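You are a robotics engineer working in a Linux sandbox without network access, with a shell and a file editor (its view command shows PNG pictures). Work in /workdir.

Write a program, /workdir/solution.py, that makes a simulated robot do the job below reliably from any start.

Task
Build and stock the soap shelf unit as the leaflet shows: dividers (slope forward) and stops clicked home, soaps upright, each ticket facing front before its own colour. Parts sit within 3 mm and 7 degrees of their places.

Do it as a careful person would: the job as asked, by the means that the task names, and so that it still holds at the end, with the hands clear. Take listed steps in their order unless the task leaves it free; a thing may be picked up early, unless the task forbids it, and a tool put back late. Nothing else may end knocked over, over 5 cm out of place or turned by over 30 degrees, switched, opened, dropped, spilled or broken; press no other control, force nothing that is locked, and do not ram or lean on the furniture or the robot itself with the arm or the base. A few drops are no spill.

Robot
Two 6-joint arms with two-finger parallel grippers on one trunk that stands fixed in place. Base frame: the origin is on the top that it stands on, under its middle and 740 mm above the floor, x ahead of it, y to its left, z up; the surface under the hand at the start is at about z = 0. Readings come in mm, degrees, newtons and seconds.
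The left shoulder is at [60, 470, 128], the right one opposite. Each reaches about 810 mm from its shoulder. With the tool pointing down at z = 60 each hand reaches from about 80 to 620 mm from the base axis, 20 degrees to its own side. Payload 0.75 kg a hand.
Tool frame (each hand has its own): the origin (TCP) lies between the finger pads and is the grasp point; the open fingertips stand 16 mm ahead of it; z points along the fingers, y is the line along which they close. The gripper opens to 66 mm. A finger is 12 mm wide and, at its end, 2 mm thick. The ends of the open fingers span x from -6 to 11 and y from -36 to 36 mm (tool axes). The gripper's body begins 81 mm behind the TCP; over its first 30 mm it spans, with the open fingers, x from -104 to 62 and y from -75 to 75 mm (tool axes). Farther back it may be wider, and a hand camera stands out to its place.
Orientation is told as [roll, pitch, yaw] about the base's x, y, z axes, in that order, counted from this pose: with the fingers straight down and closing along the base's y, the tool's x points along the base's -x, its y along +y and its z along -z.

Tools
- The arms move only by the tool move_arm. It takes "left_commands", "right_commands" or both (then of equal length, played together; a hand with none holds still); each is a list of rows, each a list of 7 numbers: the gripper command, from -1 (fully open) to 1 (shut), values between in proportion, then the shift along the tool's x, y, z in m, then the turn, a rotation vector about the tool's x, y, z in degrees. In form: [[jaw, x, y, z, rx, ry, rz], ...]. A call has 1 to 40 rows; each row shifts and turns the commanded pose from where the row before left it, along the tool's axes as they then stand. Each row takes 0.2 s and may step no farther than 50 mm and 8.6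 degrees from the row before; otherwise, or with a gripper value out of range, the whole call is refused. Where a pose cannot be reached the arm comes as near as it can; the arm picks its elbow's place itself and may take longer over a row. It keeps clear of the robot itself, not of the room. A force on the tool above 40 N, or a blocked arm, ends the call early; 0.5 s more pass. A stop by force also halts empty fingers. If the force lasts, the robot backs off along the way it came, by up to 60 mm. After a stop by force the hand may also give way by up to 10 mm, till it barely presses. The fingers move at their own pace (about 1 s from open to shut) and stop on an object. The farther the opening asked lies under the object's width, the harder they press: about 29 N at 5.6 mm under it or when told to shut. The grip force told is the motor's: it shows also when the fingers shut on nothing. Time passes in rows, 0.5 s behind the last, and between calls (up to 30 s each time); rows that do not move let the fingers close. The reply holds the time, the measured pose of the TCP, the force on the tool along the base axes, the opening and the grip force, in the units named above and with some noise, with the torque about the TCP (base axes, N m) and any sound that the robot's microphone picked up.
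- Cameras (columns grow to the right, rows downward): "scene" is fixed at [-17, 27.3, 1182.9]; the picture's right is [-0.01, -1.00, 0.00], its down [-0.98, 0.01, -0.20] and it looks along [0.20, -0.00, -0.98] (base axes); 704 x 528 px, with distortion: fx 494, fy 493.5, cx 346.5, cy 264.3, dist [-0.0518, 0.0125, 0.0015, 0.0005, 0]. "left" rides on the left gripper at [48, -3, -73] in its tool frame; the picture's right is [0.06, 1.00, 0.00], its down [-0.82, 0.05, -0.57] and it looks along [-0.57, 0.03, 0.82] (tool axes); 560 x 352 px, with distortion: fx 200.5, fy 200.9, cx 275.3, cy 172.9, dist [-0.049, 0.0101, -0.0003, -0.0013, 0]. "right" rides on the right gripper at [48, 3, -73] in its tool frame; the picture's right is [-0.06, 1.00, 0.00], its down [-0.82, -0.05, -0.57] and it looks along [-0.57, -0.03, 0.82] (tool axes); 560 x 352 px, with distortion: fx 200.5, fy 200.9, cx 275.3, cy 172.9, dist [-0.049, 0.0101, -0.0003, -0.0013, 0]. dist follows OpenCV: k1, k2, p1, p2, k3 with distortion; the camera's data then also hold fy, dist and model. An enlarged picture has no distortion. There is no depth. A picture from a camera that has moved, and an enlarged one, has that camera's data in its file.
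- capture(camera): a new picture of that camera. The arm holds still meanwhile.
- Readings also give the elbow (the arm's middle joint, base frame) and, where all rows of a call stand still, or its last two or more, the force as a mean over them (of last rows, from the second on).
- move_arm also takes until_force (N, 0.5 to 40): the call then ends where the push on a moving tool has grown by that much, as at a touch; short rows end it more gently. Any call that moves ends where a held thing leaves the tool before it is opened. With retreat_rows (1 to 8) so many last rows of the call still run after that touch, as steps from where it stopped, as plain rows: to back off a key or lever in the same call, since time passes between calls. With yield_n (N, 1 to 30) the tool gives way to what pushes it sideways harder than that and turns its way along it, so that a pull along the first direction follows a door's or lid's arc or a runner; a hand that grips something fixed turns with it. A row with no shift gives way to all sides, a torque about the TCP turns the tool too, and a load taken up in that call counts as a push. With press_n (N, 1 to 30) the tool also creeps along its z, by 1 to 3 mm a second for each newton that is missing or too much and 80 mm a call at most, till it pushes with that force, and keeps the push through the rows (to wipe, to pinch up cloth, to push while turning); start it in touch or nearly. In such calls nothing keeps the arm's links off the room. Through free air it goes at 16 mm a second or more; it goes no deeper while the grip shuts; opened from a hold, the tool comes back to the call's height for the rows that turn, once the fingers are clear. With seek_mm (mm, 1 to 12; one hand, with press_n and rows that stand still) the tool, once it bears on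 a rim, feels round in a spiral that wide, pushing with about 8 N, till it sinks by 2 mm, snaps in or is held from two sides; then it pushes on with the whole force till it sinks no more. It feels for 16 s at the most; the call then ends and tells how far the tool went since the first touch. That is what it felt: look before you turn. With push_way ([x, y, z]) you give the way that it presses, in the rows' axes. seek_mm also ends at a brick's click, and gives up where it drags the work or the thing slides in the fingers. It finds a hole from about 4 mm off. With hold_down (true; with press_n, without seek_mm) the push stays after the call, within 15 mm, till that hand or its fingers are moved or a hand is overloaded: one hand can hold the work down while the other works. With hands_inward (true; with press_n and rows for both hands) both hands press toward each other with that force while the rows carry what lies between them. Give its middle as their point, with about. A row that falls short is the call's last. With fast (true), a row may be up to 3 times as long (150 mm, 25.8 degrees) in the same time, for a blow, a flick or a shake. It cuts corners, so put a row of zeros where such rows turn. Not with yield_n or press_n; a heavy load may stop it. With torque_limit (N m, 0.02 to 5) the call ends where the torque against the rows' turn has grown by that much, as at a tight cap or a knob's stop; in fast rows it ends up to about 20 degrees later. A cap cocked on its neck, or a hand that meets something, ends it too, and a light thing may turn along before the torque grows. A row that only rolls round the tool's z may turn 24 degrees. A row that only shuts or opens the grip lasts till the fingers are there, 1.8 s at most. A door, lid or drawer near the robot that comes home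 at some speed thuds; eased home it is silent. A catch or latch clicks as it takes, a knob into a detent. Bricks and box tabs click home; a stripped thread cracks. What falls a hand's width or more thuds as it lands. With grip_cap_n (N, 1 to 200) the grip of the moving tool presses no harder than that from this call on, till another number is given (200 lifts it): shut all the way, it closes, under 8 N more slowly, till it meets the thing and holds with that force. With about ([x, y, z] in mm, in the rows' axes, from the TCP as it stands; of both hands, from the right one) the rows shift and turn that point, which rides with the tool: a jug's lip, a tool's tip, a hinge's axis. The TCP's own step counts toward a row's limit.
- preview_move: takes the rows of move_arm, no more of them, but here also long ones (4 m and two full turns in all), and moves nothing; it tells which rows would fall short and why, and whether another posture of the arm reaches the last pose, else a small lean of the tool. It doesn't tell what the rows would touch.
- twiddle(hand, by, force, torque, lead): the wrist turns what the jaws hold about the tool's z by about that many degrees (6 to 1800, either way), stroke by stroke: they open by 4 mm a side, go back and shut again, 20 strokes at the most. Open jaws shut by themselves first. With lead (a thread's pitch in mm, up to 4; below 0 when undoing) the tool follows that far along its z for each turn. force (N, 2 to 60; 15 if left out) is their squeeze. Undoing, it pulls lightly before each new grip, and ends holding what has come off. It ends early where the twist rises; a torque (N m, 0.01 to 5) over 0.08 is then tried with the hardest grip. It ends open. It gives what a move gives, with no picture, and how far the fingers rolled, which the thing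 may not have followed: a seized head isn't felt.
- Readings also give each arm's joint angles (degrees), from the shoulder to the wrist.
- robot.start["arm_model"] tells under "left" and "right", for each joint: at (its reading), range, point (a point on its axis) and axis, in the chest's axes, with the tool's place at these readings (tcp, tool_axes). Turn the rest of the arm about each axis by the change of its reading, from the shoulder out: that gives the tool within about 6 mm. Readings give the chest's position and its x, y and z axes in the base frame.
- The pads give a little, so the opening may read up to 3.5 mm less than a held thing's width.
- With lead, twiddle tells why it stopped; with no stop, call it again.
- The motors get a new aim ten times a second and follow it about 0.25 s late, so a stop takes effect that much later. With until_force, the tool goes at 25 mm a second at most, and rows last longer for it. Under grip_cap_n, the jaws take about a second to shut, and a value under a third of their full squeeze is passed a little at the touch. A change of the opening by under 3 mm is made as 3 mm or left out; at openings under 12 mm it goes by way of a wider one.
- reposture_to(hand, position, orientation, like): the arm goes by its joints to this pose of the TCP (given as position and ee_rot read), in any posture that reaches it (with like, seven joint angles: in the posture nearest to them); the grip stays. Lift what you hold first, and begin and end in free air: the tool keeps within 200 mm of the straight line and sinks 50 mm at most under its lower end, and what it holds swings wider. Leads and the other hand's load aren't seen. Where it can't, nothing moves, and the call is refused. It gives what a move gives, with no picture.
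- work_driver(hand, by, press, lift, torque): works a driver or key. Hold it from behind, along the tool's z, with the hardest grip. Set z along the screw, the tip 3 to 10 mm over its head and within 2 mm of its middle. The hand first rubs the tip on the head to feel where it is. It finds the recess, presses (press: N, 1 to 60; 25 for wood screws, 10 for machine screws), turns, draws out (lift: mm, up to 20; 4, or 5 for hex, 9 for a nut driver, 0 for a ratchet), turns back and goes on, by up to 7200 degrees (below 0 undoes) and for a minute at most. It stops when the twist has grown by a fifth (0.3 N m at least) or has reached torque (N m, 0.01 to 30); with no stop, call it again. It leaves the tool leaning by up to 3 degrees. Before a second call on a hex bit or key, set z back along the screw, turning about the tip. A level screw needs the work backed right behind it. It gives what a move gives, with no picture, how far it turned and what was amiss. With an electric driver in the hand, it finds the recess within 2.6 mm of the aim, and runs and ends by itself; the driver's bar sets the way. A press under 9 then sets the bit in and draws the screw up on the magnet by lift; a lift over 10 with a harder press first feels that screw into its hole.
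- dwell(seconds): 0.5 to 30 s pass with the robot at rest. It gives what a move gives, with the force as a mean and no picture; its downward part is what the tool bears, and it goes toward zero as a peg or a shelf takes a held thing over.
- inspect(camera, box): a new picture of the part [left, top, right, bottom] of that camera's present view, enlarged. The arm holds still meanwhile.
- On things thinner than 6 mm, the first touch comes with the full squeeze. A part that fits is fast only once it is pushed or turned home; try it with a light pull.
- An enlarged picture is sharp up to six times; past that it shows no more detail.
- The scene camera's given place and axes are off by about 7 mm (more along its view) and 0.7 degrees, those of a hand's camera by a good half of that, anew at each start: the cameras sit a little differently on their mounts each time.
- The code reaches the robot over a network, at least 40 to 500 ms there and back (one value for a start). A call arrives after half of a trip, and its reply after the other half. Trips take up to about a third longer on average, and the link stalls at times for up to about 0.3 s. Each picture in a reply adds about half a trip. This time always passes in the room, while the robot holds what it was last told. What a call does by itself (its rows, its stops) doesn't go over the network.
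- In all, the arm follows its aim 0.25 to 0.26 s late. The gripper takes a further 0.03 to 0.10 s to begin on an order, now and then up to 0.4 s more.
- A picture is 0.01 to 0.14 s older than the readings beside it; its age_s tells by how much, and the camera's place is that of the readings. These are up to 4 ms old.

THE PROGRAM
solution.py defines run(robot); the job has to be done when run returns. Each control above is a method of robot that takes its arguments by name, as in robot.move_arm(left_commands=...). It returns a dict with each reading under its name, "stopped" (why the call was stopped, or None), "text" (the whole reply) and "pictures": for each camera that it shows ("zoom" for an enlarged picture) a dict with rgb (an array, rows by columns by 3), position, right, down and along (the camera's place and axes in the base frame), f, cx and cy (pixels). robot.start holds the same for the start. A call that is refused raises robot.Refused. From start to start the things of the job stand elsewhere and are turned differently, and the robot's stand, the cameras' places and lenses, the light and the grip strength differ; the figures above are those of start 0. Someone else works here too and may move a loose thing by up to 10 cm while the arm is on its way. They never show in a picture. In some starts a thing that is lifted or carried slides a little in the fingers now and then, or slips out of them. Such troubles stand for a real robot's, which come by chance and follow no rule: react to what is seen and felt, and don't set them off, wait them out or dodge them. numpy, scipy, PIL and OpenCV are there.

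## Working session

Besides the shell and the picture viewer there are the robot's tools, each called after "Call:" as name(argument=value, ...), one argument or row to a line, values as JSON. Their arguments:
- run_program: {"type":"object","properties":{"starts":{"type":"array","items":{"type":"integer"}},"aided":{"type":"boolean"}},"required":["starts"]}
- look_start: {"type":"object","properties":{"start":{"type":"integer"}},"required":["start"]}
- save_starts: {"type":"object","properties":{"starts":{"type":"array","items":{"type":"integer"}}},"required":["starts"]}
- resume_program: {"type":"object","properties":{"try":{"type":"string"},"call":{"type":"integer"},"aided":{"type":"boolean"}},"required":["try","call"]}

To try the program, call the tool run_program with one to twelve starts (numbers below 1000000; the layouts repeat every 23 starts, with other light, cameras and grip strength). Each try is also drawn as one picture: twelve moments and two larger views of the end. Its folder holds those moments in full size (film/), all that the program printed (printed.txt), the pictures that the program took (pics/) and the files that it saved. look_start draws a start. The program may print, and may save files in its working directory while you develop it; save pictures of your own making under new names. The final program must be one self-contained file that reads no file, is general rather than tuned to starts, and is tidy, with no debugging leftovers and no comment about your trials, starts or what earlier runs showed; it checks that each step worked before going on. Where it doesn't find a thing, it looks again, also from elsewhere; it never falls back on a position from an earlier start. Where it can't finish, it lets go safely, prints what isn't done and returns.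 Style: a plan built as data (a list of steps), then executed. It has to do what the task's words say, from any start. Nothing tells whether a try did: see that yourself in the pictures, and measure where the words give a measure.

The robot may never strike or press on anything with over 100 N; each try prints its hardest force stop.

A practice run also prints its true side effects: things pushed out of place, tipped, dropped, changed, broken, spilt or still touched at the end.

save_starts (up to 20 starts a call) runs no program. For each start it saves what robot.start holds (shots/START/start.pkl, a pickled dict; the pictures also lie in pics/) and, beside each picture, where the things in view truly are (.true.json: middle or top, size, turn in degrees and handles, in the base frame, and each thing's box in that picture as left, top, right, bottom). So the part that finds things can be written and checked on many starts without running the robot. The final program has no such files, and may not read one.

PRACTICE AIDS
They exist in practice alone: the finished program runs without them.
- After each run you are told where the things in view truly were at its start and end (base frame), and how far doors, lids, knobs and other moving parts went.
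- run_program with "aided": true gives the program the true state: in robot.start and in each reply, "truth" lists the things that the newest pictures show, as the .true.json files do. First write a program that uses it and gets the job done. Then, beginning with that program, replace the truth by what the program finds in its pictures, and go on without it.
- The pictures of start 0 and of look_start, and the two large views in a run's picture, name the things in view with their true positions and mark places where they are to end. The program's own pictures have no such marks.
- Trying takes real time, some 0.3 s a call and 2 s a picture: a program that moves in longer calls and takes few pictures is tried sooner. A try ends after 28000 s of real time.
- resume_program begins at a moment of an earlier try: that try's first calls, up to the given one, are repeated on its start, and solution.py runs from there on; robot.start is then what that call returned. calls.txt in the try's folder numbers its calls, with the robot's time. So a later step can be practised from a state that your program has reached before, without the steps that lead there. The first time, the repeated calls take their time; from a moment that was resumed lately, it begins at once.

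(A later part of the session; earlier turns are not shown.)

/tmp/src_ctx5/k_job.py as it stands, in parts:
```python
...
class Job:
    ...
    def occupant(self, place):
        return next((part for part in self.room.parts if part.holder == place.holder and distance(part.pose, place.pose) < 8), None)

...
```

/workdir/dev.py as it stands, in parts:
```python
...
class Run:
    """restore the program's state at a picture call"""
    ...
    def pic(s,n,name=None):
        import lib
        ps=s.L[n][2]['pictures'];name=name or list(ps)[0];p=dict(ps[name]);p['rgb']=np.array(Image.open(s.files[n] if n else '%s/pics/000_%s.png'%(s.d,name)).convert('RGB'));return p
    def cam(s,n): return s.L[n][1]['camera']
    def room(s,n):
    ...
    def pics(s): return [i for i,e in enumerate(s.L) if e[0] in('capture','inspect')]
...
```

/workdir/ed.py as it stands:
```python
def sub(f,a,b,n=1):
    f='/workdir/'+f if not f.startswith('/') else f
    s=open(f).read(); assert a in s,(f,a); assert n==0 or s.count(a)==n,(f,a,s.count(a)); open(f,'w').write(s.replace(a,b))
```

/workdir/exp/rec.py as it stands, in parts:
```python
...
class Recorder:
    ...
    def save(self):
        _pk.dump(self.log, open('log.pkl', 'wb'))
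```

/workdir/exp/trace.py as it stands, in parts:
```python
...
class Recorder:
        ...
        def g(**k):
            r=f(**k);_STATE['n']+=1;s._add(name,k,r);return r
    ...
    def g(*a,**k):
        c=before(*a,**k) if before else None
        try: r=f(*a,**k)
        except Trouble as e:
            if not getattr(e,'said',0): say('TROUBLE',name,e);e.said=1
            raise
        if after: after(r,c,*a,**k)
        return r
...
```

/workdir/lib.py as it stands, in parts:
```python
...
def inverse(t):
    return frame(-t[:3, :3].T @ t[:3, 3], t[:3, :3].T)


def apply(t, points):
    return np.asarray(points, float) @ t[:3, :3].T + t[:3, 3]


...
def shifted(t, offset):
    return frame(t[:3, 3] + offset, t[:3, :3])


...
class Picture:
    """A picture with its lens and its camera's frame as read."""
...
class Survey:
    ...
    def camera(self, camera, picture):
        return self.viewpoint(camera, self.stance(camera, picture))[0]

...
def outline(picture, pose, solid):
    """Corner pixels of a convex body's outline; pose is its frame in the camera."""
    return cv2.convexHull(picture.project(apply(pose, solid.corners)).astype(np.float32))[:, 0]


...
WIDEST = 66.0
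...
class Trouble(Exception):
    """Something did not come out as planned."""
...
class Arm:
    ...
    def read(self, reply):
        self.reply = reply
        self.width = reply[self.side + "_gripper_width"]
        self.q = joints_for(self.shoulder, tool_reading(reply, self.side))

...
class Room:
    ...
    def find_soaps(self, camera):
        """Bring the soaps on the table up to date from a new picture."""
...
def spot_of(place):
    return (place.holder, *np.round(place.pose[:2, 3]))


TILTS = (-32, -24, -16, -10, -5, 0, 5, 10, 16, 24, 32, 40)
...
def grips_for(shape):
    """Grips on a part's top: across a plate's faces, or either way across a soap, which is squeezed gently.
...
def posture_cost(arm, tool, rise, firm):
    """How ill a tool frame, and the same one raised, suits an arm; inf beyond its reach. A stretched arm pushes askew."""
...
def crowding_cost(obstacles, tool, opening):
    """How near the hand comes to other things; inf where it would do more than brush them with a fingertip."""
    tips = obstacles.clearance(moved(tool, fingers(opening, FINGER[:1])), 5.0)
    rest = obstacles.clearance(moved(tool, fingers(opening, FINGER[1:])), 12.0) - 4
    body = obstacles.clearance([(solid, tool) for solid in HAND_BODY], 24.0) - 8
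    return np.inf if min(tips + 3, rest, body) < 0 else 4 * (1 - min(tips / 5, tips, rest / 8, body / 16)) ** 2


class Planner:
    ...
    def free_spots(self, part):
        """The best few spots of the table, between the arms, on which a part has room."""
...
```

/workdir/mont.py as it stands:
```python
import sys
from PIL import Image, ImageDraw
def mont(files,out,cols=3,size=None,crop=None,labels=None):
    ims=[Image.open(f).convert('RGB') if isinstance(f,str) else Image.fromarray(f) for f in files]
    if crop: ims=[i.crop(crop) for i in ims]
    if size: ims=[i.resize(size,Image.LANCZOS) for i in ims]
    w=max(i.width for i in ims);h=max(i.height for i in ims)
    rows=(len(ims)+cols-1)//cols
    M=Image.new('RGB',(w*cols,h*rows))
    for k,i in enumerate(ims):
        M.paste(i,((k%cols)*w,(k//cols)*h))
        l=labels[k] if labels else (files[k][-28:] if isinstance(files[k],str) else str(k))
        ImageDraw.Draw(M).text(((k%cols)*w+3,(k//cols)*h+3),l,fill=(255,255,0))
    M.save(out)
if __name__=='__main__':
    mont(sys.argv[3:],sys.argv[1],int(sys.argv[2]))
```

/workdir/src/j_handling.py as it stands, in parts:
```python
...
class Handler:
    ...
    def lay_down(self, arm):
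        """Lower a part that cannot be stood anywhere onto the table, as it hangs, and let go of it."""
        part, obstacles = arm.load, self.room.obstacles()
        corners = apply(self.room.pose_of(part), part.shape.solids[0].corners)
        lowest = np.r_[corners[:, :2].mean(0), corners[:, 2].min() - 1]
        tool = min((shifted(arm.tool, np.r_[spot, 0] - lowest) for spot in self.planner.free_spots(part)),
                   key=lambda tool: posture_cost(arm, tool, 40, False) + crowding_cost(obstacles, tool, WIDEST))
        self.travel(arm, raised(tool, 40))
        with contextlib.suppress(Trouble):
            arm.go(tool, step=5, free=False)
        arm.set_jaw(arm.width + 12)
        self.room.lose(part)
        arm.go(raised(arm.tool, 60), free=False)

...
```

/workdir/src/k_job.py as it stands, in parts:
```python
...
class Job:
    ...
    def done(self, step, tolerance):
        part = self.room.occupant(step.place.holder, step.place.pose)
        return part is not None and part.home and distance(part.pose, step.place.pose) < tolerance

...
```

```bash
cd /workdir && cat src/k_job.py exp/trace.py dev.py; cat /tmp/p1.py /tmp/t3.py
```

```text
# ---------------------------------------------------------------- the job

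@dataclass(frozen=True, eq=False)
class Step:
    """One part of the leaflet: its name, its shape and its place in the base."""
    name: str
    shape: Shape
    place: Place


AROUND_SLOT = ((0, 0), (0, 0), (0, 2), (0, -2), (1.5, 0), (-1.5, 0), (0, 4), (0, -4), (0, 0))
AROUND_LANE = ((0, 0), (-1.5, 0), (-1.5, 2), (-1.5, -2), (-3.5, 0), (1.5, 0))
INTO_FRONT_ROW = ((6, 68), (5, 59), (5, 40), (4, 15), (0, 1.2))
INTO_BACK_ROW = ((14, 70), (-2.2, 60), (-2.2, 42), (-1, 22), (0, 1.2))
FRONT_SOAP_X, BACK_SOAP_X = -12.0, 16.7


def slot(x, y, yaw, start):
    return Place("base", flat(x, y, yaw, SLOT_FLOOR), ((0, start), (0, 18), (0, 2.5)), AROUND_SLOT)


def shelf(x, y, way):
    return Place("base", flat(x, y, 0, DECK), way, AROUND_LANE)


# The slots fill from the right, so that a free one is left in which a part can change hands.
# The middle soaps come last, so that only they have to be gripped between neighbours.
FROM_RIGHT = list(zip(COLOURS, LANES))[::-1]
MIDDLE_LAST = sorted(FROM_RIGHT, key=lambda lane: lane[1] == 0)
PLAN = [
    *(Step(f"divider {n} from the right", DIVIDER, slot(DIVIDER_X, y, 90, 36)) for n, y in enumerate(DIVIDER_YS[::-1], 1)),
    *(Step(f"front stop of the {colour} lane", FRONT_STOP, slot(FRONT_STOP_X, y, 0, 60)) for colour, y in FROM_RIGHT),
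    *(Step(f"back stop of the {colour} lane", BACK_STOP, slot(BACK_STOP_X, y, 0, 70)) for colour, y in FROM_RIGHT),
    *(Step(f"{colour} ticket", TICKETS[colour], slot(TICKET_X, y, 0, 36)) for colour, y in FROM_RIGHT),
    *(Step(f"front {colour} soap", SOAPS[colour], shelf(FRONT_SOAP_X, y, INTO_FRONT_ROW)) for colour, y in MIDDLE_LAST),
    *(Step(f"back {colour} soap", SOAPS[colour], shelf(BACK_SOAP_X, y, INTO_BACK_ROW)) for colour, y in MIDDLE_LAST),
]

RACK_SLOTS = [(part.shape.kind, Place("rack", part.pose, ((0, 68), (0, 17), (0, 2)), AROUND_SLOT)) for part in racked_parts()]
SLOTS = [(step.shape.kind, step.place) for step in PLAN] + RACK_SLOTS


class Job:
    """Works through the plan. After any trouble it takes stock of the bench before it tries again."""

    ATTEMPTS = 10
    AIMED, ACCEPTED, ALLOWED = 1.9, 2.7, 3.0

    def __init__(self, robot):
        self.room = Room(robot)
        self.planner = Planner(self.room)
        self.handler = Handler(self.room, self.planner)
        self.trouble = self.carry = None

    def attempt(self, action, *arguments):
        """Whether an action went through without trouble."""
        try:
            if self.trouble:
                self.recover()
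            self.trouble = None
            action(*arguments)
        except Trouble as trouble:
            self.trouble = trouble
        return not self.trouble

    def persist(self, action):
        if not any(self.attempt(action) for _ in range(3)):
            raise self.trouble

    def find_fixtures(self):
        for name in FIXTURES:
            if not any(self.room.find_fixture(camera, name) for camera in self.handler.cameras()):
                raise Trouble(f"the {name} was not found")

    def prepare(self):
        self.find_fixtures()
        for side in ("right", "left"):
            self.handler.calibrate(self.room.arms[side])
        self.handler.park()
        self.room.find_soaps("scene")

    def free_hands(self):
        """Make sure of what the hands hold, and open those that hold nothing."""
        for arm in self.room.arms.values():
            if arm.load:
                arm.set_jaw(0)
                with contextlib.suppress(Trouble):
                    self.handler.check_grip(arm)
            if arm.load is None and arm.opening == 0:
                arm.set_jaw(arm.width + 12)

    def recover(self):
        """Draw back, look at the whole bench anew, and look for the part if one was lost."""
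        self.free_hands()
        self.find_fixtures()
        self.handler.park()
        self.room.find_soaps("scene")
        if self.carry and self.carry[0].part not in self.room.parts:
            self.handler.seek(*self.carry)
        self.carry = None

    def done(self, step, tolerance):
        part = self.room.occupant(step.place.holder, step.place.pose)
        return part is not None and part.home and distance(part.pose, step.place.pose) < tolerance

    def parts_for(self, step):
        """The parts that could go to a step's place. One that is in the base already comes first."""
        if step.shape.kind != "soap":
            self.room.find_soaps("scene")
        else:
            for camera in self.handler.cameras():
                self.room.find_soaps(camera)
                if self.room.spares(step.shape) or self.room.occupant(step.place.holder, step.place.pose):
                    break
        spares, standing = self.room.spares(step.shape), self.room.occupant(step.place.holder, step.place.pose)
        if not (spares or standing):
            raise Trouble(f"no {step.shape.kind} was found")
        return [standing] if standing else [part for part in spares if part.holder == "base"] or spares

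    def choose_hop(self, step):
        halts = [place for kind, place in SLOTS
                 if kind == step.shape.kind and place is not step.place and not self.room.occupant(place.holder, place.pose)]
        for arm in self.room.arms.values():
            if arm.load and (hop := self.planner.onward_hop(arm, step.place, halts)):
                return hop
            if arm.load:
                self.handler.lay_down(arm)
        return self.planner.next_hop(self.parts_for(step), step.place, halts)

    def advance(self, step):
        """Make one carry toward a step."""
        hop = self.choose_hop(step)
        self.carry = hop, [(hop.place.holder, hop.goal), (hop.part.holder, hop.part.pose)]
        try:
            if hop.part.holder != hop.side:
                self.handler.take(hop)
            Placing(self.handler, hop, hop.place is step.place).carry_out()
        except Trouble:
            self.planner.mishaps.update([(hop.part, hop.side), (hop.side, hop.grip), (hop.part, spot_of(hop.place))])
            raise

    def carry_out(self, step, tolerance):
        """Work at a step until its part is home, asking a little less with each carry."""
        for number in range(self.ATTEMPTS):
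            if self.done(step, min(tolerance + 0.2 * max(number - 1, 0), self.ACCEPTED)):
                return
            self.attempt(self.advance, step)
        if not self.done(step, self.ALLOWED):
            raise Trouble(f"{step.name}: {self.trouble or 'it does not stay in its place'}")

    def review(self):
        """Measure all the soaps once more, in case one was pushed by the next."""
        base = self.room.frame_of("base")
        arm = self.room.arms["left" if base[1, 3] > 30 else "right"]
        self.handler.travel(arm, tool_at(base[:3, 3] + (-10, 0, 135)))
        base, picture = self.room.look(arm.side, "base")
        for part in self.room.parts:
            if part.shape.kind == "soap" and part.holder == "base":
                fit = self.room.fit_resting(arm.side, picture, part, base @ part.pose, 1, rise=0.3)
                if fit.share > 0.6:
                    part.pose = slid_on_level(part.pose, inverse(base) @ fit.pose, part.shape.middle)

    def finish(self):
        """Put down what is still held, and take the hands clear."""
        self.free_hands()
        self.handler.park()
        for arm in self.room.arms.values():
            if arm.load:
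                self.handler.lay_down(arm)
        self.handler.park()


def run(robot):
    job = Job(robot)
    try:
        job.persist(job.prepare)
        for step in PLAN:
            job.carry_out(step, job.AIMED)
        job.persist(job.review)
        for step in PLAN:
            job.carry_out(step, job.ACCEPTED)
    except Trouble as trouble:
        print(f"Stopped early: {trouble}.")
    for _ in range(3):
        with contextlib.suppress(Trouble):
            job.finish()
            break
    undone = [step.name for step in PLAN if not job.done(step, job.ALLOWED)]
    print(f"Not done: {', '.join(undone)}." if undone else "The unit is built and stocked.")
import pickle as _pk, time as _tm, traceback as _tb
_LOG=open('log.txt','w');_STATE={'n':0,'t':0.0,'job':None,'log':[],'truth':None}
def say(*a):
    _LOG.write('%4d %5.0f '%(_STATE['n'],_STATE['t'])+' '.join(np.array2string(np.round(np.asarray(x,float),1)+0.0,precision=1,suppress_small=True,max_line_width=200) if isinstance(x,np.ndarray) else f'{x:.2f}' if isinstance(x,float) else str(x) for x in a)+'\n');_LOG.flush()
def _shape(s): return next((n for n,v in dict(DIVIDER=DIVIDER,FRONT_STOP=FRONT_STOP,BACK_STOP=BACK_STOP,**{'T'+k:v for k,v in TICKETS.items()},**{'S'+k:v for k,v in SOAPS.items()}).items() if v is s))
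def _snap():
    j=_STATE['job']
    if j is None: return None
    R=j.room
    return dict(values=R.survey.values.copy(),doubt=R.survey.doubt.astype(np.float32),fixtures=set(R.survey.fixtures),parts=[(_shape(p.shape),p.holder,p.pose.copy(),p.home) for p in R.parts],arms={s:dict(q=a.q.copy(),aim=a.aim.copy(),width=a.width,opening=a.opening,leads=a.leads.copy(),grip=a.grip and dict(a.grip.__dict__)) for s,a in R.arms.items()})
class Recorder:
    def __init__(s,r): s._r=r;s.start=r.start;s.Refused=r.Refused;s._add('start',{},r.start)
    def _add(s,name,k,r):
        c=dict(r)
        if isinstance(c.get('pictures'),dict): c['pictures']={n:{a:b for a,b in p.items() if a!='rgb'} for n,p in c['pictures'].items()}
        _STATE['t']=c.get('time',_STATE['t']);_STATE['truth']=c.get('truth') or _STATE['truth']
        if name=='move_arm':
            if r['stopped'] or r.get('heard') or 'out of reach' in r['text']: say('  !!',r['stopped'],r.get('heard'),[l for l in r['text'].split('\n') if 'reach' in l or 'short' in l])
            c.pop('text');k={a:(np.array(b,np.float32) if 'commands' in a else b) for a,b in k.items()}
        _STATE['log'].append((name,k,c,_snap() if name!='move_arm' else None))
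    def __getattr__(s,name):
        f=getattr(s._r,name)
        def g(**k):
            r=f(**k);_STATE['n']+=1;s._add(name,k,r);return r
        return g
def _wrap(cls,name,after=None,before=None):
    if not hasattr(cls,name): return
    f=getattr(cls,name)
    def g(*a,**k):
        c=before(*a,**k) if before else None
        try: r=f(*a,**k)
        except Trouble as e:
            if not getattr(e,'said',0): say('TROUBLE',name,e);e.said=1
            raise
        if after: after(r,c,*a,**k)
        return r
    setattr(cls,name,g)
def _gname(g,shape):
    return '%d/%.0f/%.0f'%(g.width,g.depth,math.degrees(math.asin(-g.tool[2,0])))+' yaw %.0f'%yaw_of(g.tool@frame((0,0,0),DOWN))
def _true(part,R,pose=None):
    T=_STATE['truth']
    if not T: return ''
    c=apply(R.pose_of(part) if pose is None else R.frame_of(part.holder)@pose,(0,0,part.shape.height/2));m=min((t for t in T if part.shape.kind in t['name']),key=lambda t:np.linalg.norm(t['centre']-c),default=None)
    return '' if m is None or np.linalg.norm(m['centre']-c)>40 else 'true-believed %s yaw %s tilt %s'%(np.round(m['centre']-c,1),m['yaw'],m['tilt'])
_wrap(Job,'__init__',lambda r,c,j,*a:_STATE.update(job=j))
_wrap(Job,'carry_out',lambda r,c,j,s,t:c and say('STEP END',s.name),lambda j,s,t:not j.done(s,t) and (say('STEP',s.name) or 1))
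_wrap(Planner,'next_hop',lambda h,c,p,*a,**k:say('HOP',h.side,h.part.holder,h.part.pose[:2,3],'->',h.place.holder,h.place.pose[:2,3],_gname(h.grip,h.part.shape),float(h.cost)))
_wrap(Room,'fit_fixture',lambda f,c,R,cam,p,n,*a:say('  fit',cam,n,untwist(inverse(R.survey.predict(cam,p,n)[0])@f.pose),f.seen,float(f.share)))
_wrap(Room,'fit_part',lambda f,c,R,cam,p,part,d,pose=None,**k:say('  part' if part.holder not in SIDES else '  hold %.1f'%R.arms[cam].width,part.shape.kind,untwist(inverse(R.pose_of(part) if pose is None else pose)@f.pose),f.seen,float(f.share),_true(part,R)))
_wrap(Room,'fit_fingers',lambda f,c,R,s,w:say('  fingers',s,f.seen,f.share,R.survey.mount(s)[:3,3]))
_wrap(Room,'find_soaps',lambda f,c,R,*a,**k:say('soaps',[(_shape(p.shape)[1],*p.pose[:2,3].round().astype(int).tolist(),round(yaw_of(p.pose)) if p.upright else 'lies %s'%p.pose[2:,:3].round().tolist()) for p in R.parts if p.holder=='table']))
_wrap(Arm,'settle',lambda r,c,a,t,*x,**k:say('  settle',_STATE['n']-c[1],c[0],'->',a.miss(t)),lambda a,t,*x,**k:(a.miss(t),_STATE['n']))
_wrap(Arm,'go',lambda r,c,a,*t,**k:say('  go',a.miss(t[-1])))
_wrap(Handler,'travel',lambda r,c,h,a,t:say('  travel',a.miss(t)))
_wrap(Arm,'push',lambda r,c,a,n:say('  push',n,untwist(inverse(c)@a.tool),np.array(a.reply[a.side+'_ft_force'])),lambda a,n:a.tool)
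_wrap(Arm,'set_jaw',lambda r,c,a,o,**k:say('  jaw',o,a.width,a.reply[a.side+'_gripper_force'],untwist(inverse(c)@a.tool)),lambda a,o,**k:a.tool)
_wrap(Handler,'take',lambda r,c,h,hop:say('  held',untwist(hop.grip.tool@hop.part.pose)))
_wrap(Room,'fit_held',lambda f,c,R,side,p,h:say('  hold %.1f'%R.arms[side].width,R.arms[side].load.shape.kind,untwist(inverse(R.arms[side].load.pose)@f.pose),f.seen,float(f.proof),_true(R.arms[side].load,R,f.pose)))
_wrap(Room,'lose',None,lambda R,p:say('LOSE',_shape(p.shape),p.holder,R.pose_of(p)[:3,3]))
_wrap(Placing,'feel_top',lambda r,c,p:say('  felt',untwist(inverse(c)@p.part.pose)),lambda p:p.part.pose)
_wrap(Placing,'seat_plate',lambda r,c,p:say('  seat',r,p.offset,float(p.height())))
_wrap(Placing,'lower_soap',lambda r,c,p:say('  seat',r,p.offset,float(p.height())))
_wrap(Placing,'carry_out',lambda r,c,p:say('  put',untwist(inverse(p.place.pose)@p.part.pose)))
_wrap(Job,'review',lambda r,c,j:say('REVIEW',[(s.name[0]+s.shape.material[0],*(p.pose-s.place.pose)[:2,3].round(1).tolist()) for s in PLAN[-6:] if (p:=j.room.occupant('base',s.place.pose))]))
_wrap(Handler,'seek',lambda r,c,h,hop,x:say('SEEK',hop.part in h.room.parts,hop.part.holder));_wrap(Handler,'lay_down',None,lambda h,a:say('LAY DOWN'))
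_wrap(Room,'shows',lambda r,c,R,cam,p,part,f:r or say('NOT SHOWN',float(f.share),float(R.agreement(cam,p,part,f.pose)) if part.shape.kind=='soap' else ''))
_wrap(Job,'prepare');_wrap(Job,'advance');_wrap(Job,'recover',None,lambda j:say('RECOVER'))
_wrap(Planner,'onward_hop',lambda h,c,p,*a,**k:h and say('ONWARD',h.side,'->',h.place.holder,h.place.pose[:2,3]))
_run=run
def run(robot):
    t0=_tm.time()
    try: _run(Recorder(robot))
    except Exception: say(_tb.format_exc());print(_tb.format_exc()[-400:])
    finally:
        say('END real %.0f cpu %.0f'%(_tm.time()-t0,_tm.process_time()));_STATE['log'].append(('end',{},{},_snap()));_pk.dump(_STATE['log'],open('log.pkl','wb'))
import json, pickle, numpy as np, cv2
from PIL import Image
from mont import mont
np.set_printoptions(precision=2,suppress=True,linewidth=160)
def loadpic(p):
    p=p.replace('.png','')
    d=json.load(open(p+'.json')); d['rgb']=np.array(Image.open(p+'.png').convert('RGB')); return d
def proj(d,P):
    P=np.asarray(P,float)
    R=np.array([d['right'],d['down'],d['along']]); q=(P-np.array(d['position']))@R.T
    x=q[...,0]/q[...,2];y=q[...,1]/q[...,2]
    if 'dist' in d:
        k1,k2,p1,p2,k3=d['dist'];r=x*x+y*y;s=1+k1*r+k2*r*r
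        x,y=x*s+2*p1*x*y+p2*(r+2*x*x),y*s+p1*(r+2*y*y)+2*p2*x*y
    return np.stack([d['f']*x+d['cx'],d.get('fy',d['f'])*y+d['cy']],-1)
def back(d,uv,z):
    uv=np.asarray(uv,float);R=np.array([d['right'],d['down'],d['along']])
    r=np.stack([(uv[...,0]-d['cx'])/d['f'],(uv[...,1]-d['cy'])/d['f'],np.ones(uv.shape[:-1])],-1)@R
    p=np.array(d['position']);return p+r*((z-p[2])/r[...,2])[...,None]
def rect(d,c,yaw,z,hx,hy,s):
    a=np.radians(yaw);xs=np.arange(hx,-hx,-1/s);ys=np.arange(hy,-hy,-1/s)
    X,Y=np.meshgrid(xs,ys,indexing='ij')
    P=np.stack([c[0]+X*np.cos(a)-Y*np.sin(a),c[1]+X*np.sin(a)+Y*np.cos(a),np.full_like(X,z)],-1)
    uv=proj(d,P).astype(np.float32)
    return cv2.remap(d['rgb'],uv[...,0],uv[...,1],cv2.INTER_CUBIC)
import glob
def lastrun(n=1): return sorted(glob.glob('/workdir/runs/*'))[-n]
def loadlog(d):
    if isinstance(d,int): d=glob.glob('/workdir/runs/%03d_*'%d)[0]
    return pickle.load(open(d+'/log.pkl','rb'))
def picof(e,name=None):
    ps=e[2]['pictures'];p=dict(ps[name] if name else list(ps.values())[0])
    p['rgb']=cv2.imdecode(np.frombuffer(p['rgb'],np.uint8),1);return p
def overlay(p,pose,model,scenery=(),screens=(),scale=2,gain=None,img=None,col=(0,255,0)):
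    import lib
    e=lib.visible_edges(p,pose,list(model),list(scenery),list(screens))
    if img is None:
        im=p.rgb.astype(float);g=gain or 130/np.percentile(im,75);im=np.clip(im*g,0,255).astype(np.uint8)
        im=cv2.resize(im,None,fx=scale,fy=scale,interpolation=cv2.INTER_CUBIC)
    else: im=img
    for u in p.project(lib.apply(pose,e.points)):
        u=(u+.5)*scale-.5
        cv2.circle(im,(int(u[0]*16),int(u[1]*16)),10,col,-1,cv2.LINE_AA,4)
    return im
def rd(r,h):
    import lib
    return lib.frame(r[h+'_position'],lib.Rotation.from_euler('xyz',r[h+'_ee_rot'],degrees=True).as_matrix()@lib.DOWN)
class Run:
    """restore the program's state at a picture call"""
    def __init__(s,d):
        s.d=sorted(glob.glob('/workdir/runs/%s*'%d))[0];s.L=pickle.load(open(s.d+'/log.pkl','rb'));fs=sorted((f for f in glob.glob(s.d+'/pics/*.png') if '/000_' not in f),key=lambda f:int(f.split('/')[-1].split('_')[0]));s.files=dict(zip(s.pics(),fs));assert len(fs)==len(s.pics()),(len(fs),len(s.pics()))
    def pic(s,n,name=None):
        import lib
        ps=s.L[n][2]['pictures'];name=name or list(ps)[0];p=dict(ps[name]);p['rgb']=np.array(Image.open(s.files[n] if n else '%s/pics/000_%s.png'%(s.d,name)).convert('RGB'));return p
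    def cam(s,n): return s.L[n][1]['camera']
    def room(s,n):
        import lib
        st=dict(s.L[0][2]);st['pictures']={k:s.pic(0,k) for k in st['pictures']}
        R=lib.Room(type('F',(),dict(start=st)));S=s.L[n][3]
        R.survey.values=S['values'].copy();R.survey.doubt=S['doubt'].astype(float);R.survey.fixtures=S['fixtures'];R.survey.fold()
        sh=lambda k:lib.TICKETS[k[1:]] if k[0]=='T' else lib.SOAPS[k[1:]] if k[0]=='S' else getattr(lib,k)
        R.parts=[lib.Part(sh(k),h,p.copy(),home) for k,h,p,home in S['parts']]
        for h,a in R.arms.items():
            for k,v in S['arms'][h].items(): setattr(a,k,v)
            a.grip=a.grip and lib.Grip(**a.grip)
            a.load=next((p for p in R.parts if p.holder==h),None)
        if S['fixtures']: R.surroundings=lib.keep_outs(R.frame_of('base'),R.frame_of('rack'))
        return R
    def pics(s): return [i for i,e in enumerate(s.L) if e[0] in('capture','inspect')]
def show(p,pose,model,scenery=(),screens=(),scale=1.5,img=None,size=None):
    import lib
    if size: scale=size/max(p.size)
    e=lib.visible_edges(p,pose,list(model),list(scenery),list(screens))
    if img is None:
        im=p.rgb.astype(float);g=150/np.percentile(im,80);img=cv2.resize(np.clip(im*g,0,255).astype(np.uint8),None,fx=scale,fy=scale,interpolation=cv2.INTER_CUBIC)
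    if len(e.points)==0: return img
    px,nm,off,rise=lib.edge_responses(p,pose,e,1.5);f,st=lib.edge_peaks(off,rise,1.5);blur=0.25+0.1*p.focal[0]/lib.apply(pose,e.points)[:,2]
    for u,g in zip(px,(abs(f)<2.5*blur)&(st>.08)):
        u=(u+.5)*scale-.5;cv2.circle(img,(int(u[0]*16),int(u[1]*16)),11,(0,255,0) if g else (255,0,0),-1,cv2.LINE_AA,4)
    return img
def showall(r,n,scale=1.3,size=None):
    import lib
    R=r.room(n);p=lib.Picture(r.pic(n));c=r.cam(n);V=lib.inverse(R.survey.camera(c,p));held=R.bodies([c]) if c in R.arms else []
    scr=lib.moved(lib.inverse(R.survey.mount(c)),lib.fingers(R.arms[c].width)) if c in R.arms else []
    if held: held=lib.moved(lib.inverse(V)@lib.inverse(R.survey.mount(c)),R.bodies_on(c))
    return show(p,V,R.bodies()+held,[(lib.TABLE,lib.HERE)],scr,scale,size=size)
import sys,time; sys.path.insert(0,'/workdir')
from dev import *; from lib import *
class Fake:
    def __init__(s,st): s.start=st
def setup(n):
    s=pickle.load(open(f'/workdir/shots/{n}/start.pkl','rb'));p=Picture(s['pictures']['scene'])
    tr=json.load(open(f'/workdir/shots/{n}/pics/000_scene.true.json'))['things']
    _,B=find_base(p,p.pose,BENCH,np.arange(-20,21,2));_,Rk=find_rack(p,p.pose)
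    g=[x for x in tr if x['name']=='green price ticket'][0];off=np.array(g['centre'][:2])-Rk[:2,3]
    J=Job(Fake(s));R=J.room
    R.survey.set_fixture('base',flat(*(B[:2,3]+off)));R.survey.set_fixture('rack',flat(*g['centre'][:2],g['yaw']+90))
    R.surroundings=keep_outs(R.frame_of('base'),R.frame_of('rack'))
    for x in tr:
        if 'soap' in x['name']: R.parts.append(Part(SOAPS[x['name'].split()[0]],'table',flat(*x['centre'][:2],x['yaw']+90)))
    return J
def gname(g,shape):
    i=grips_for(shape).index(g);return 'WwSsTt'[i//12+(0 if shape.kind=='soap' else 4)]+str(TILTS[i%12])
if __name__=='__main__':
  for n in map(int,sys.argv[1:]):
    J=setup(n);R=J.room;t=time.time();o=f"{n} base {R.frame_of('base')[:2,3].round()} rack {R.frame_of('rack')[:2,3]} soaps {len(R.parts)-13}:";hops=0
    for step in PLAN:
        o+=' |'
        for k in range(4):
            if J.done(step):break
            parts=[p for p in R.parts if p.shape is step.shape and not p.home];parts=[p for p in parts if p.holder=='base'] or parts
            if not parts: o+=' none';break
            halts=[x for kk,x in SLOTS if kk==step.shape.kind and x is not step.place and not J.occupant(x)]
            try: h=J.planner.next_hop(parts,step.place,halts)
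            except Trouble: o+=' FAIL';break
            h.part.holder,h.part.pose=h.place.holder,h.place.pose;h.part.home=h.place.holder=='base' and distance(h.place.pose,step.place.pose)<1
            o+=f" {h.side[0].upper()}{gname(h.grip,step.shape)}:{h.cost:.0f}{'' if h.place.holder=='base' else h.place.holder[0]}";hops+=1
    print(o,'hops',hops,f'{time.time()-t:.0f}s',flush=True)
import sys;sys.path.insert(0,'/workdir')
from dev import *;from lib import *
r=Run('015_start8');n=[i for i in r.pics() if i<=677][-1];R=r.room(n);P=Planner(R)
part=[p for p in R.parts if p.holder=='table'][0];print(part.pose[:2,3],yaw_of(part.pose),R.frame_of('rack')[:2,3],yaw_of(R.frame_of('rack')))
def gname(g,shape):
    i=grips_for(shape).index(g);return 'WwSsTt'[i//12]+str(TILTS[i%12])
ob=R.obstacles(part)
for side in SIDES:
  for g in grips_for(part.shape):
    t=part.pose@g.tool;pc=posture_cost(R.arms[side],t,15,False)
    if pc<np.inf: print(side,gname(g,part.shape),'%.1f'%pc,'%.1f'%crowding_cost(ob,t,g.approach),end=' | ')
print()
place=PLAN[-1].place
for a in P.arrivals(part,place): print({(k[0][0],gname(k[1],part.shape)):round(float(v),1) for k,v in a.items()})
print([(h.pose[:2,3]) for h in P.halts_for(part,[])])
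```

```bash
cd /workdir && python3 - <<'E'
from ed import sub
sub('src/k_job.py',"""            self.planner.mishaps.update([(hop.part, hop.side), (hop.side, hop.grip), (hop.part, spot_of(hop.place))])
            raise
""","""            self.planner.mishaps.update([(hop.part, hop.side), (hop.side, hop.grip), (hop.part, spot_of(hop.place))])
            raise
        self.carry = None
""")
sub('src/j_handling.py',"""        tool = min((shifted(arm.tool, np.r_[spot, 0] - lowest) for spot in self.planner.free_spots(part)),
                   key=lambda tool: posture_cost(arm, tool, 40, False) + crowding_cost(obstacles, tool, WIDEST))
""","""        tools = [shifted(arm.tool, np.r_[spot, 0] - lowest) for spot in self.planner.free_spots(part)]
        if not tools:
            raise Trouble("the table has no free spot")
        tool = min(tools, key=lambda tool: posture_cost(arm, tool, 40, False) + crowding_cost(obstacles, tool, WIDEST))
""")
E
python3 build.py exp/trace.py
python3 - <<'E'
import re
s=open('/tmp/p1.py').read()
s=s.replace("""    i=grips_for(shape).index(g);return 'WwSsTt'[i//12+(0 if shape.kind=='soap' else 4)]+str(TILTS[i%12])""","""    return '%d/%.0f/%.0f'%(g.width,g.depth,math.degrees(math.asin(-g.tool[2,0])))""")
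s=s.replace("J.done(step)","J.done(step,2)").replace("J.occupant(x)","R.occupant(x.holder,x.pose)")
open('/tmp/p1.py','w').write(s)
s=open('/tmp/t3.py').read()
s=s.replace("""    i=grips_for(shape).index(g);return 'WwSsTt'[i//12]+str(TILTS[i%12])""","""    return '%d/%.0f/%.0f'%(g.width,g.depth,math.degrees(math.asin(-g.tool[2,0])))""")
open('/tmp/t3.py','w').write(s)
E
(python3 /tmp/p1.py 0 1 2 3 4 5 6 7 8 9 > /tmp/o1.txt 2>&1 &) ; python3 /tmp/p1.py 10 11 12 13 14 15 16 17 18 19 > /tmp/o2.txt 2>&1; sleep 5; cat /tmp/o1.txt /tmp/o2.txt | awk -F'|' '{print $1,"|",$15,"|",$16,"|",$17,"|",$18,"|",$19,"|",$20}'; grep -c FAIL /tmp/o1.txt /tmp/o2.txt; python3 /tmp/t3.py
```

```text
0 base [ 288. -149.] rack [132.  97.] soaps 6:  |  R54/17/-0:0  |  R54/17/-0:0  |  R27/17/-0:1  |  R54/17/-0:1  |  R54/17/-0:0  |  R54/6/-10:7 hops 20 3s
1 base [283.   3.] rack [145. 277.] soaps 6:  |  R27/17/5:1  |  R27/17/16:2  |  R27/17/-0:1  |  R54/17/-16:4  |  R54/17/-0:7t L54/17/-0:0  |  R54/6/-0:4 hops 21 4s
2 base [ 279. -103.] rack [199. 173.] soaps 6:  |  R54/17/-0:0  |  R54/17/-0:0  |  R27/17/-0:1  |  R54/17/-0:1  |  R54/17/-0:0  |  R54/6/-0:4 hops 24 3s
3 base [ 284. -151.] rack [184.  89.] soaps 6:  |  R54/17/-0:0  |  R54/17/-0:0  |  R27/17/-0:1  |  R54/17/-0:1  |  R54/17/-0:1  |  R54/6/10:6 hops 21 3s
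4 base [290. -50.] rack [204. 184.] soaps 6:  |  R54/17/-0:0  |  L54/17/-0:0  |  R27/17/-0:1  |  R54/17/-0:0  |  R54/17/-0:1  |  R54/6/-0:4 hops 23 3s
5 base [289.   3.] rack [155. 255.] soaps 6:  |  R54/17/-0:0  |  R27/17/16:2  |  R27/17/-0:1  |  R54/17/-0:1  |  R54/17/-0:8t L54/17/-0:1  |  R54/6/-0:6 hops 21 4s
6 base [282. -49.] rack [190. 225.] soaps 6:  |  R54/17/10:2  |  R54/17/-0:0  |  R27/17/-0:1  |  R54/17/-24:6  |  R54/17/-0:1  |  R54/6/-0:4 hops 23 3s
7 base [284. -51.] rack [230. 183.] soaps 6:  |  R54/17/5:0  |  R54/17/-0:0  |  R27/17/-0:1  |  R54/17/-0:0  |  R54/17/-0:1  |  L54/6/24:9 hops 23 5s
8 base [290. -53.] rack [158. 225.] soaps 6:  |  R54/17/-5:1  |  R54/17/-0:0  |  R27/17/-0:1  |  R54/6/16:6  |  R54/17/-0:1  |  L54/6/24:10 hops 23 5s
9 base [285. -53.] rack [235. 199.] soaps 6:  |  R54/17/-0:0  |  R54/17/-0:0  |  R27/17/-0:1  |  R54/17/-0:1  |  R54/17/-0:1  |  R54/6/-0:4 hops 23 3s
10 base [281. -50.] rack [169. 204.] soaps 6:  |  R54/17/-0:0  |  R54/17/-0:0  |  R27/17/-0:1  |  R54/17/-0:1  |  R54/17/-0:1  |  R54/6/10:5 hops 23 3s
11 base [284. -48.] rack [218. 184.] soaps 6:  |  R54/17/-0:0  |  R54/17/-0:0  |  R27/17/5:1  |  R54/17/-0:1  |  R54/17/-0:1  |  R54/6/-0:4 hops 23 3s
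12 base [286. -42.] rack [206. 180.] soaps 5:  |  R54/17/-0:0  |  L54/17/5:0  |  R27/17/-0:1  |  R54/17/-0:0  |  R54/17/-0:1  |  none hops 22 3s
13 base [284. -93.] rack [230. 127.] soaps 6:  |  R54/17/-0:0  |  R54/17/-0:0  |  R27/17/-0:1  |  R54/17/-0:0  |  R54/17/-0:1  |  R54/6/-0:5 hops 23 3s
14 base [286. -99.] rack [192. 165.] soaps 6:  |  R54/17/-0:0  |  R54/17/-0:0  |  R27/17/5:1  |  R54/17/-0:1  |  R54/17/-0:0  |  R54/6/-0:4 hops 24 3s
15 base [281. -51.] rack [237. 201.] soaps 6:  |  R54/17/-0:0  |  R54/17/-0:0  |  R27/17/-0:1  |  R54/17/-0:1  |  R54/17/-0:1  |  L54/6/24:9 hops 23 4s
16 base [286. -51.] rack [198. 177.] soaps 6:  |  R54/17/-0:0  |  R54/17/-0:0  |  R27/17/-0:1  |  R54/17/-0:0  |  R54/17/-0:2  |  R54/6/5:4 hops 22 3s
17 base [289. -52.] rack [233. 210.] soaps 6:  |  R54/17/-0:0  |  R54/17/-0:0  |  R27/17/-0:1  |  R54/17/-0:0  |  L54/17/-0:1  |  R54/6/-0:4 hops 23 3s
18 base [289. -48.] rack [133. 192.] soaps 6:  |  R54/17/-0:0  |  R54/17/5:0  |  R27/17/-0:1  |  R54/17/-0:0  |  R54/17/-0:1  |  R54/6/10:5 hops 22 3s
19 base [287.   1.] rack [143. 255.] soaps 6:  |  R54/17/-0:0  |  R27/17/10:2  |  R27/17/-0:1  |  R54/17/16:3  |  R54/17/5:8t L54/17/-0:0  |  L54/6/-0:4 hops 21 4s
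/tmp/o1.txt:0
/tmp/o2.txt:0
[399.09  61.93] -3.7728982319091577 [152.15 227.05] 2.133997982065263
left 54/17/-32 0.5 inf | left 54/17/-24 0.6 inf | left 54/17/-16 1.8 2.4 | left 54/17/-16 0.7 0.0 | left 54/17/-10 0.5 0.0 | left 54/17/-10 0.7 0.0 | left 54/17/-5 0.1 0.0 | left 54/17/-5 0.7 0.0 | left 54/17/-0 0.1 0.0 | left 54/17/-0 0.8 0.0 | left 54/17/5 0.1 0.0 | left 54/17/5 0.8 0.0 | left 54/17/10 0.1 0.0 | left 54/17/10 1.0 0.0 | left 54/17/16 0.1 0.0 | left 54/17/16 2.1 0.0 | left 54/17/24 0.2 2.0 | left 54/17/32 0.3 inf | left 54/17/40 0.3 inf | left 54/6/-32 0.5 inf | left 54/6/-24 0.6 0.6 | left 54/6/-16 0.7 0.0 | left 54/6/-10 0.6 0.0 | left 54/6/-10 0.7 0.0 | left 54/6/-5 0.1 0.0 | left 54/6/-5 0.7 0.0 | left 54/6/-0 0.1 0.0 | left 54/6/-0 0.8 0.0 | left 54/6/5 0.1 0.0 | left 54/6/5 0.8 0.0 | left 54/6/10 0.1 0.0 | left 54/6/10 1.1 0.0 | left 54/6/16 0.1 0.0 | left 54/6/16 2.3 0.0 | left 54/6/24 0.2 0.0 | left 54/6/32 0.2 2.6 | left 54/6/40 0.3 inf | left 27/17/-32 0.5 0.0 | left 27/17/-24 0.6 0.0 | left 27/17/-16 0.7 0.0 | left 27/17/-16 2.0 0.0 | left 27/17/-10 0.8 0.0 | left 27/17/-10 0.6 0.0 | left 27/17/-5 0.8 0.0 | left 27/17/-5 0.1 0.0 | left 27/17/-0 0.8 0.0 | left 27/17/-0 0.1 0.0 | left 27/17/5 0.9 0.0 | left 27/17/5 0.1 0.0 | left 27/17/10 1.1 0.0 | left 27/17/10 0.1 0.0 | left 27/17/16 2.3 0.0 | left 27/17/16 0.1 0.0 | left 27/17/24 0.2 0.0 | left 27/17/32 0.2 0.0 | left 27/17/40 0.3 0.0 | left 54/33/-55 0.2 inf | left 54/33/-45 0.3 inf | left 54/33/50 0.5 inf | left 54/33/60 0.7 inf | left 54/33/70 0.8 inf | left 27/33/-55 0.2 inf | left 27/33/-45 0.5 0.0 | left 27/33/50 0.6 0.0 | left 27/33/60 0.7 0.0 | left 27/33/70 0.8 3.9 | right 54/17/40 1.8 inf | right 54/6/40 1.9 inf | right 27/17/-32 0.8 0.0 | right 27/17/-24 1.1 0.0 | right 27/17/24 0.4 0.0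 | right 27/17/32 0.1 0.0 | right 27/17/40 0.3 0.5 | right 54/33/-55 1.1 inf | right 54/33/-45 1.4 inf | right 54/33/50 1.2 inf | right 54/33/60 1.2 inf | right 54/33/70 1.4 inf | right 27/33/-55 1.1 inf | right 27/33/-45 1.1 2.1 | right 27/33/50 1.1 inf | right 27/33/60 1.3 inf | right 27/33/70 1.1 inf | 
{('l', '54/6/-32'): 65.5, ('l', '54/6/-24'): 44.6, ('l', '54/6/-16'): 31.9, ('l', '54/6/16'): 28.1, ('l', '54/6/24'): 43.1, ('l', '54/6/32'): 56.4, ('r', '54/6/-32'): 65.5, ('r', '54/6/-24'): 44.4, ('r', '54/6/-16'): 31.1, ('r', '54/6/-10'): 21.6, ('r', '54/6/-5'): 14.6, ('r', '54/6/-0'): 8.7, ('r', '54/6/5'): 7.7, ('r', '54/6/10'): 11.8, ('r', '54/6/16'): 19.1, ('r', '54/6/24'): 34.3, ('r', '54/6/32'): 55.7}
{('l', '54/6/-32'): 65.5, ('l', '54/6/-24'): 44.6, ('l', '54/6/-16'): 31.9, ('l', '54/6/16'): 28.1, ('l', '54/6/24'): 43.1, ('l', '54/6/32'): 56.4, ('r', '54/6/-32'): 56.5, ('r', '54/6/-24'): 39.6, ('r', '54/6/-16'): 24.4, ('r', '54/6/-10'): 13.9, ('r', '54/6/-5'): 8.0, ('r', '54/6/-0'): 7.7, ('r', '54/6/5'): 11.8, ('r', '54/6/10'): 17.5, ('r', '54/6/16'): 27.1, ('r', '54/6/24'): 42.8, ('r', '54/6/32'): 56.4}
[array([135.,   0.]), array([135.,   0.]), array([135., -60.]), array([135., -60.]), array([135.,  60.]), array([135.,  60.]), array([ 135., -120.]), array([ 135., -120.]), array([ 135., -180.]), array([ 135., -180.])]
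```

```bash
cd /workdir && ls runs | tr '\n' ' '; cat > /tmp/s1.py <<'E'
import sys,time;sys.path.insert(0,'/workdir')
from dev import *;import lib;from lib import *
# replay find_soaps on logged wide scene pictures; zooms are cut from the wide picture
def fake_zoom(R,wide):
    def zoom(camera,picture,points,margin=6):
        return picture
    R.zoom=zoom
for d in sys.argv[1:]:
    r=Run(d);o=d+':';t=time.time();k=0
    ns=[n for n in r.pics() if r.L[n][0]=='capture' and r.cam(n)=='scene']
    for n in ns[2::3]:
        R=r.room(n)
        if len(R.survey.fixtures)<2: continue
        T=r.L[n][2].get('truth') or []
        wide=Picture(r.pic(n));R.capture=lambda c:wide;fake_zoom(R,wide)
        known=[p for p in R.parts if p.holder=='table'];R.parts=[p for p in R.parts if p.holder!='table']
        R.find_soaps('scene');got=[p for p in R.parts if p.holder=='table'];k+=1
        errs=[min([np.linalg.norm(apply(g.pose,g.shape.middle)-apply(p.pose,p.shape.middle)) for g in got if g.shape is p.shape]+[999]) for p in known]
        o+=' %d/%d%s(%.0f)'%(len(got),len(known),'L'*sum(not g.upright for g in got),max(errs+[0]))
    print(o,'%.1fs each'%((time.time()-t)/max(k,1)),flush=True)
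E
(python3 /tmp/s1.py 015_start3 015_start4 015_start5 015_start8 015_start10 015_start11 014_start0 > /tmp/o1.txt 2>&1 &); python3 /tmp/s1.py 015_start12 015_start13 015_start14 015_start15 015_start16 015_start17 014_start6 014_start9; sleep 10; cat /tmp/o1.txt
```

```text
002_start0 003_start0 004_start1 004_start8 005_start4 006_start4 007_start0 007_start4 007_start5 008_start5 009_start5 010_start5 011_start5 012_start4 012_start5 013_start0 013_start1 013_start2 013_start3 013_start6 013_start7 013_start8 013_start9 014_start0 014_start6 014_start9 015_start10 015_start11 015_start12 015_start13 015_start14 015_start15 015_start16 015_start17 015_start3 015_start4 015_start5 015_start8 015_start12: 6/6(5) 6/6(11) 6/6(10) 6/6(11) 6/6(11) 5/6(336) 5/5(9) 2/2(6) 2.2s each
015_start13: 6/6(3) 6/6(4) 6/6(3) 5/6(346) 4/6(227) 5/6(346) 5/5(5) 2/2(4) 1.8s each
015_start14: 5/5(1) 5/6(450) 5/6(283) 5/6(450) 4/6(999) 5/6(449) 5/6(448) 2/3(999) 1.8s each
015_start15: 6/6(3) 5/6(323) 6/6(5) 6/6(7) 5/6(324) 6/6(7) 5/5(7) 2/2(7) 1.7s each
015_start16: 6/6(2) 5/6(133) 6/6(3) 6/6(4) 4/6(358) 6/6(4) 4/4(4) 2/2(3) 2.0s each
015_start17: 6/6(2) 6/6(4) 6/6(3) 6/6(4) 6/6(4) 6/6(5) 5/5(4) 2/2(3) 2.5s each
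014_start6: 6/6(2) 6/6(7) 6/6(7) 6/6(7) 6/6(8) 6/6(8) 6/5(8) 5/5(8) 3/3(8) 2.0s each
014_start9: 6/6(4) 5/6(95) 6/6(3) 6/6(3) 4/6(999) 4/6(999) 5/5(3) 2/2(3) 2.2s each
015_start3: 6/6(2) 6/6(3) 6/6(3) 5/6(130) 4/6(362) 6/6(2) 3/3(2) 2.1s each
015_start4: 6/6(2) 6/6(4) 6/6(5) 6/6(6) 5/6(333) 4/6(339) 5/5(6) 4/4(5) 4/5(411) 4/5(410) 4/5(411) 4/5(411) 4/5(411) 4/5(411) 4/5(411) 4/5(411) 4/5(411) 4/5(411) 4/5(411) 4/5(411) 4/5(411) 4/5(411) 4/5(411) 4/5(411) 4/5(411) 4/5(411) 4/5(411) 4/5(411) 4/5(411) 4/5(411) 4/5(411) 4/5(411) 4/5(411) 2.0s each
015_start5: 6/6(2) 5/6(85) 6/6(3) 6/6(3) 6/6(2) 5/5(3) 2/2(2) 2.2s each
015_start8: 6/6(2) 5/6(271) 5/6(269) 6/6(7) 4/6(267) 5/6(221) 5/5(7) 3/3(6) 1/1(5) 1/1(5) 1/1(5) 1/1(5) 1/1(5) 1/1(5) 1/1(5) 1.7s each
015_start10: 6/6(2) 6/6(6) 6/6(5) 6/6(6) 6/6(7) 4/6(999) 5/5(7) 3/3(7) 2.3s each
```

```bash
cd /workdir && cat > /tmp/s2.py <<'E'
import sys,time;sys.path.insert(0,'/workdir')
from dev import *;import lib;from lib import *
ims=[]
for a in sys.argv[1:]:
    d,i=a.split(':');r=Run(d)
    ns=[n for n in r.pics() if r.L[n][0]=='capture' and r.cam(n)=='scene'][2::3];n=ns[int(i)]
    R=r.room(n);wide=Picture(r.pic(n));R.capture=lambda c:wide;R.zoom=lambda c,p,*a:p
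    known=[p for p in R.parts if p.holder=='table'];R.parts=[p for p in R.parts if p.holder!='table'];R.find_soaps('scene')
    V=inverse(R.survey.camera('scene',wide));im=wide.rgb.copy()
    for ps,c in((known,(255,0,0)),([p for p in R.parts if p.holder=='table'],(0,255,255))):
        for p in ps: cv2.polylines(im,[outline(wide,V@p.pose,p.shape.solids[0]).astype(np.int32)],True,c,1)
    ims.append(im[130:460,200:660])
ims+=[0*ims[0]]*(len(ims)%2)
Image.fromarray(cv2.resize(np.vstack([np.hstack(ims[i:i+2]) for i in range(0,len(ims),2)]),None,fx=1.4,fy=1.4)).save('m1.png')
E
python3 /tmp/s2.py 015_start14:0 015_start14:1 014_start6:6 015_start8:1 && cat /tmp/o1.txt | tail -2
```

```text
015_start10: 6/6(2) 6/6(6) 6/6(5) 6/6(6) 6/6(7) 4/6(999) 5/5(7) 3/3(7) 2.3s each
015_start11: 6/6(2) 4/6(216) 6/6(8) 6/6(10) 5/6(205) 5/6(216) 5/5(9) 2/2(2) 1.9s each
```

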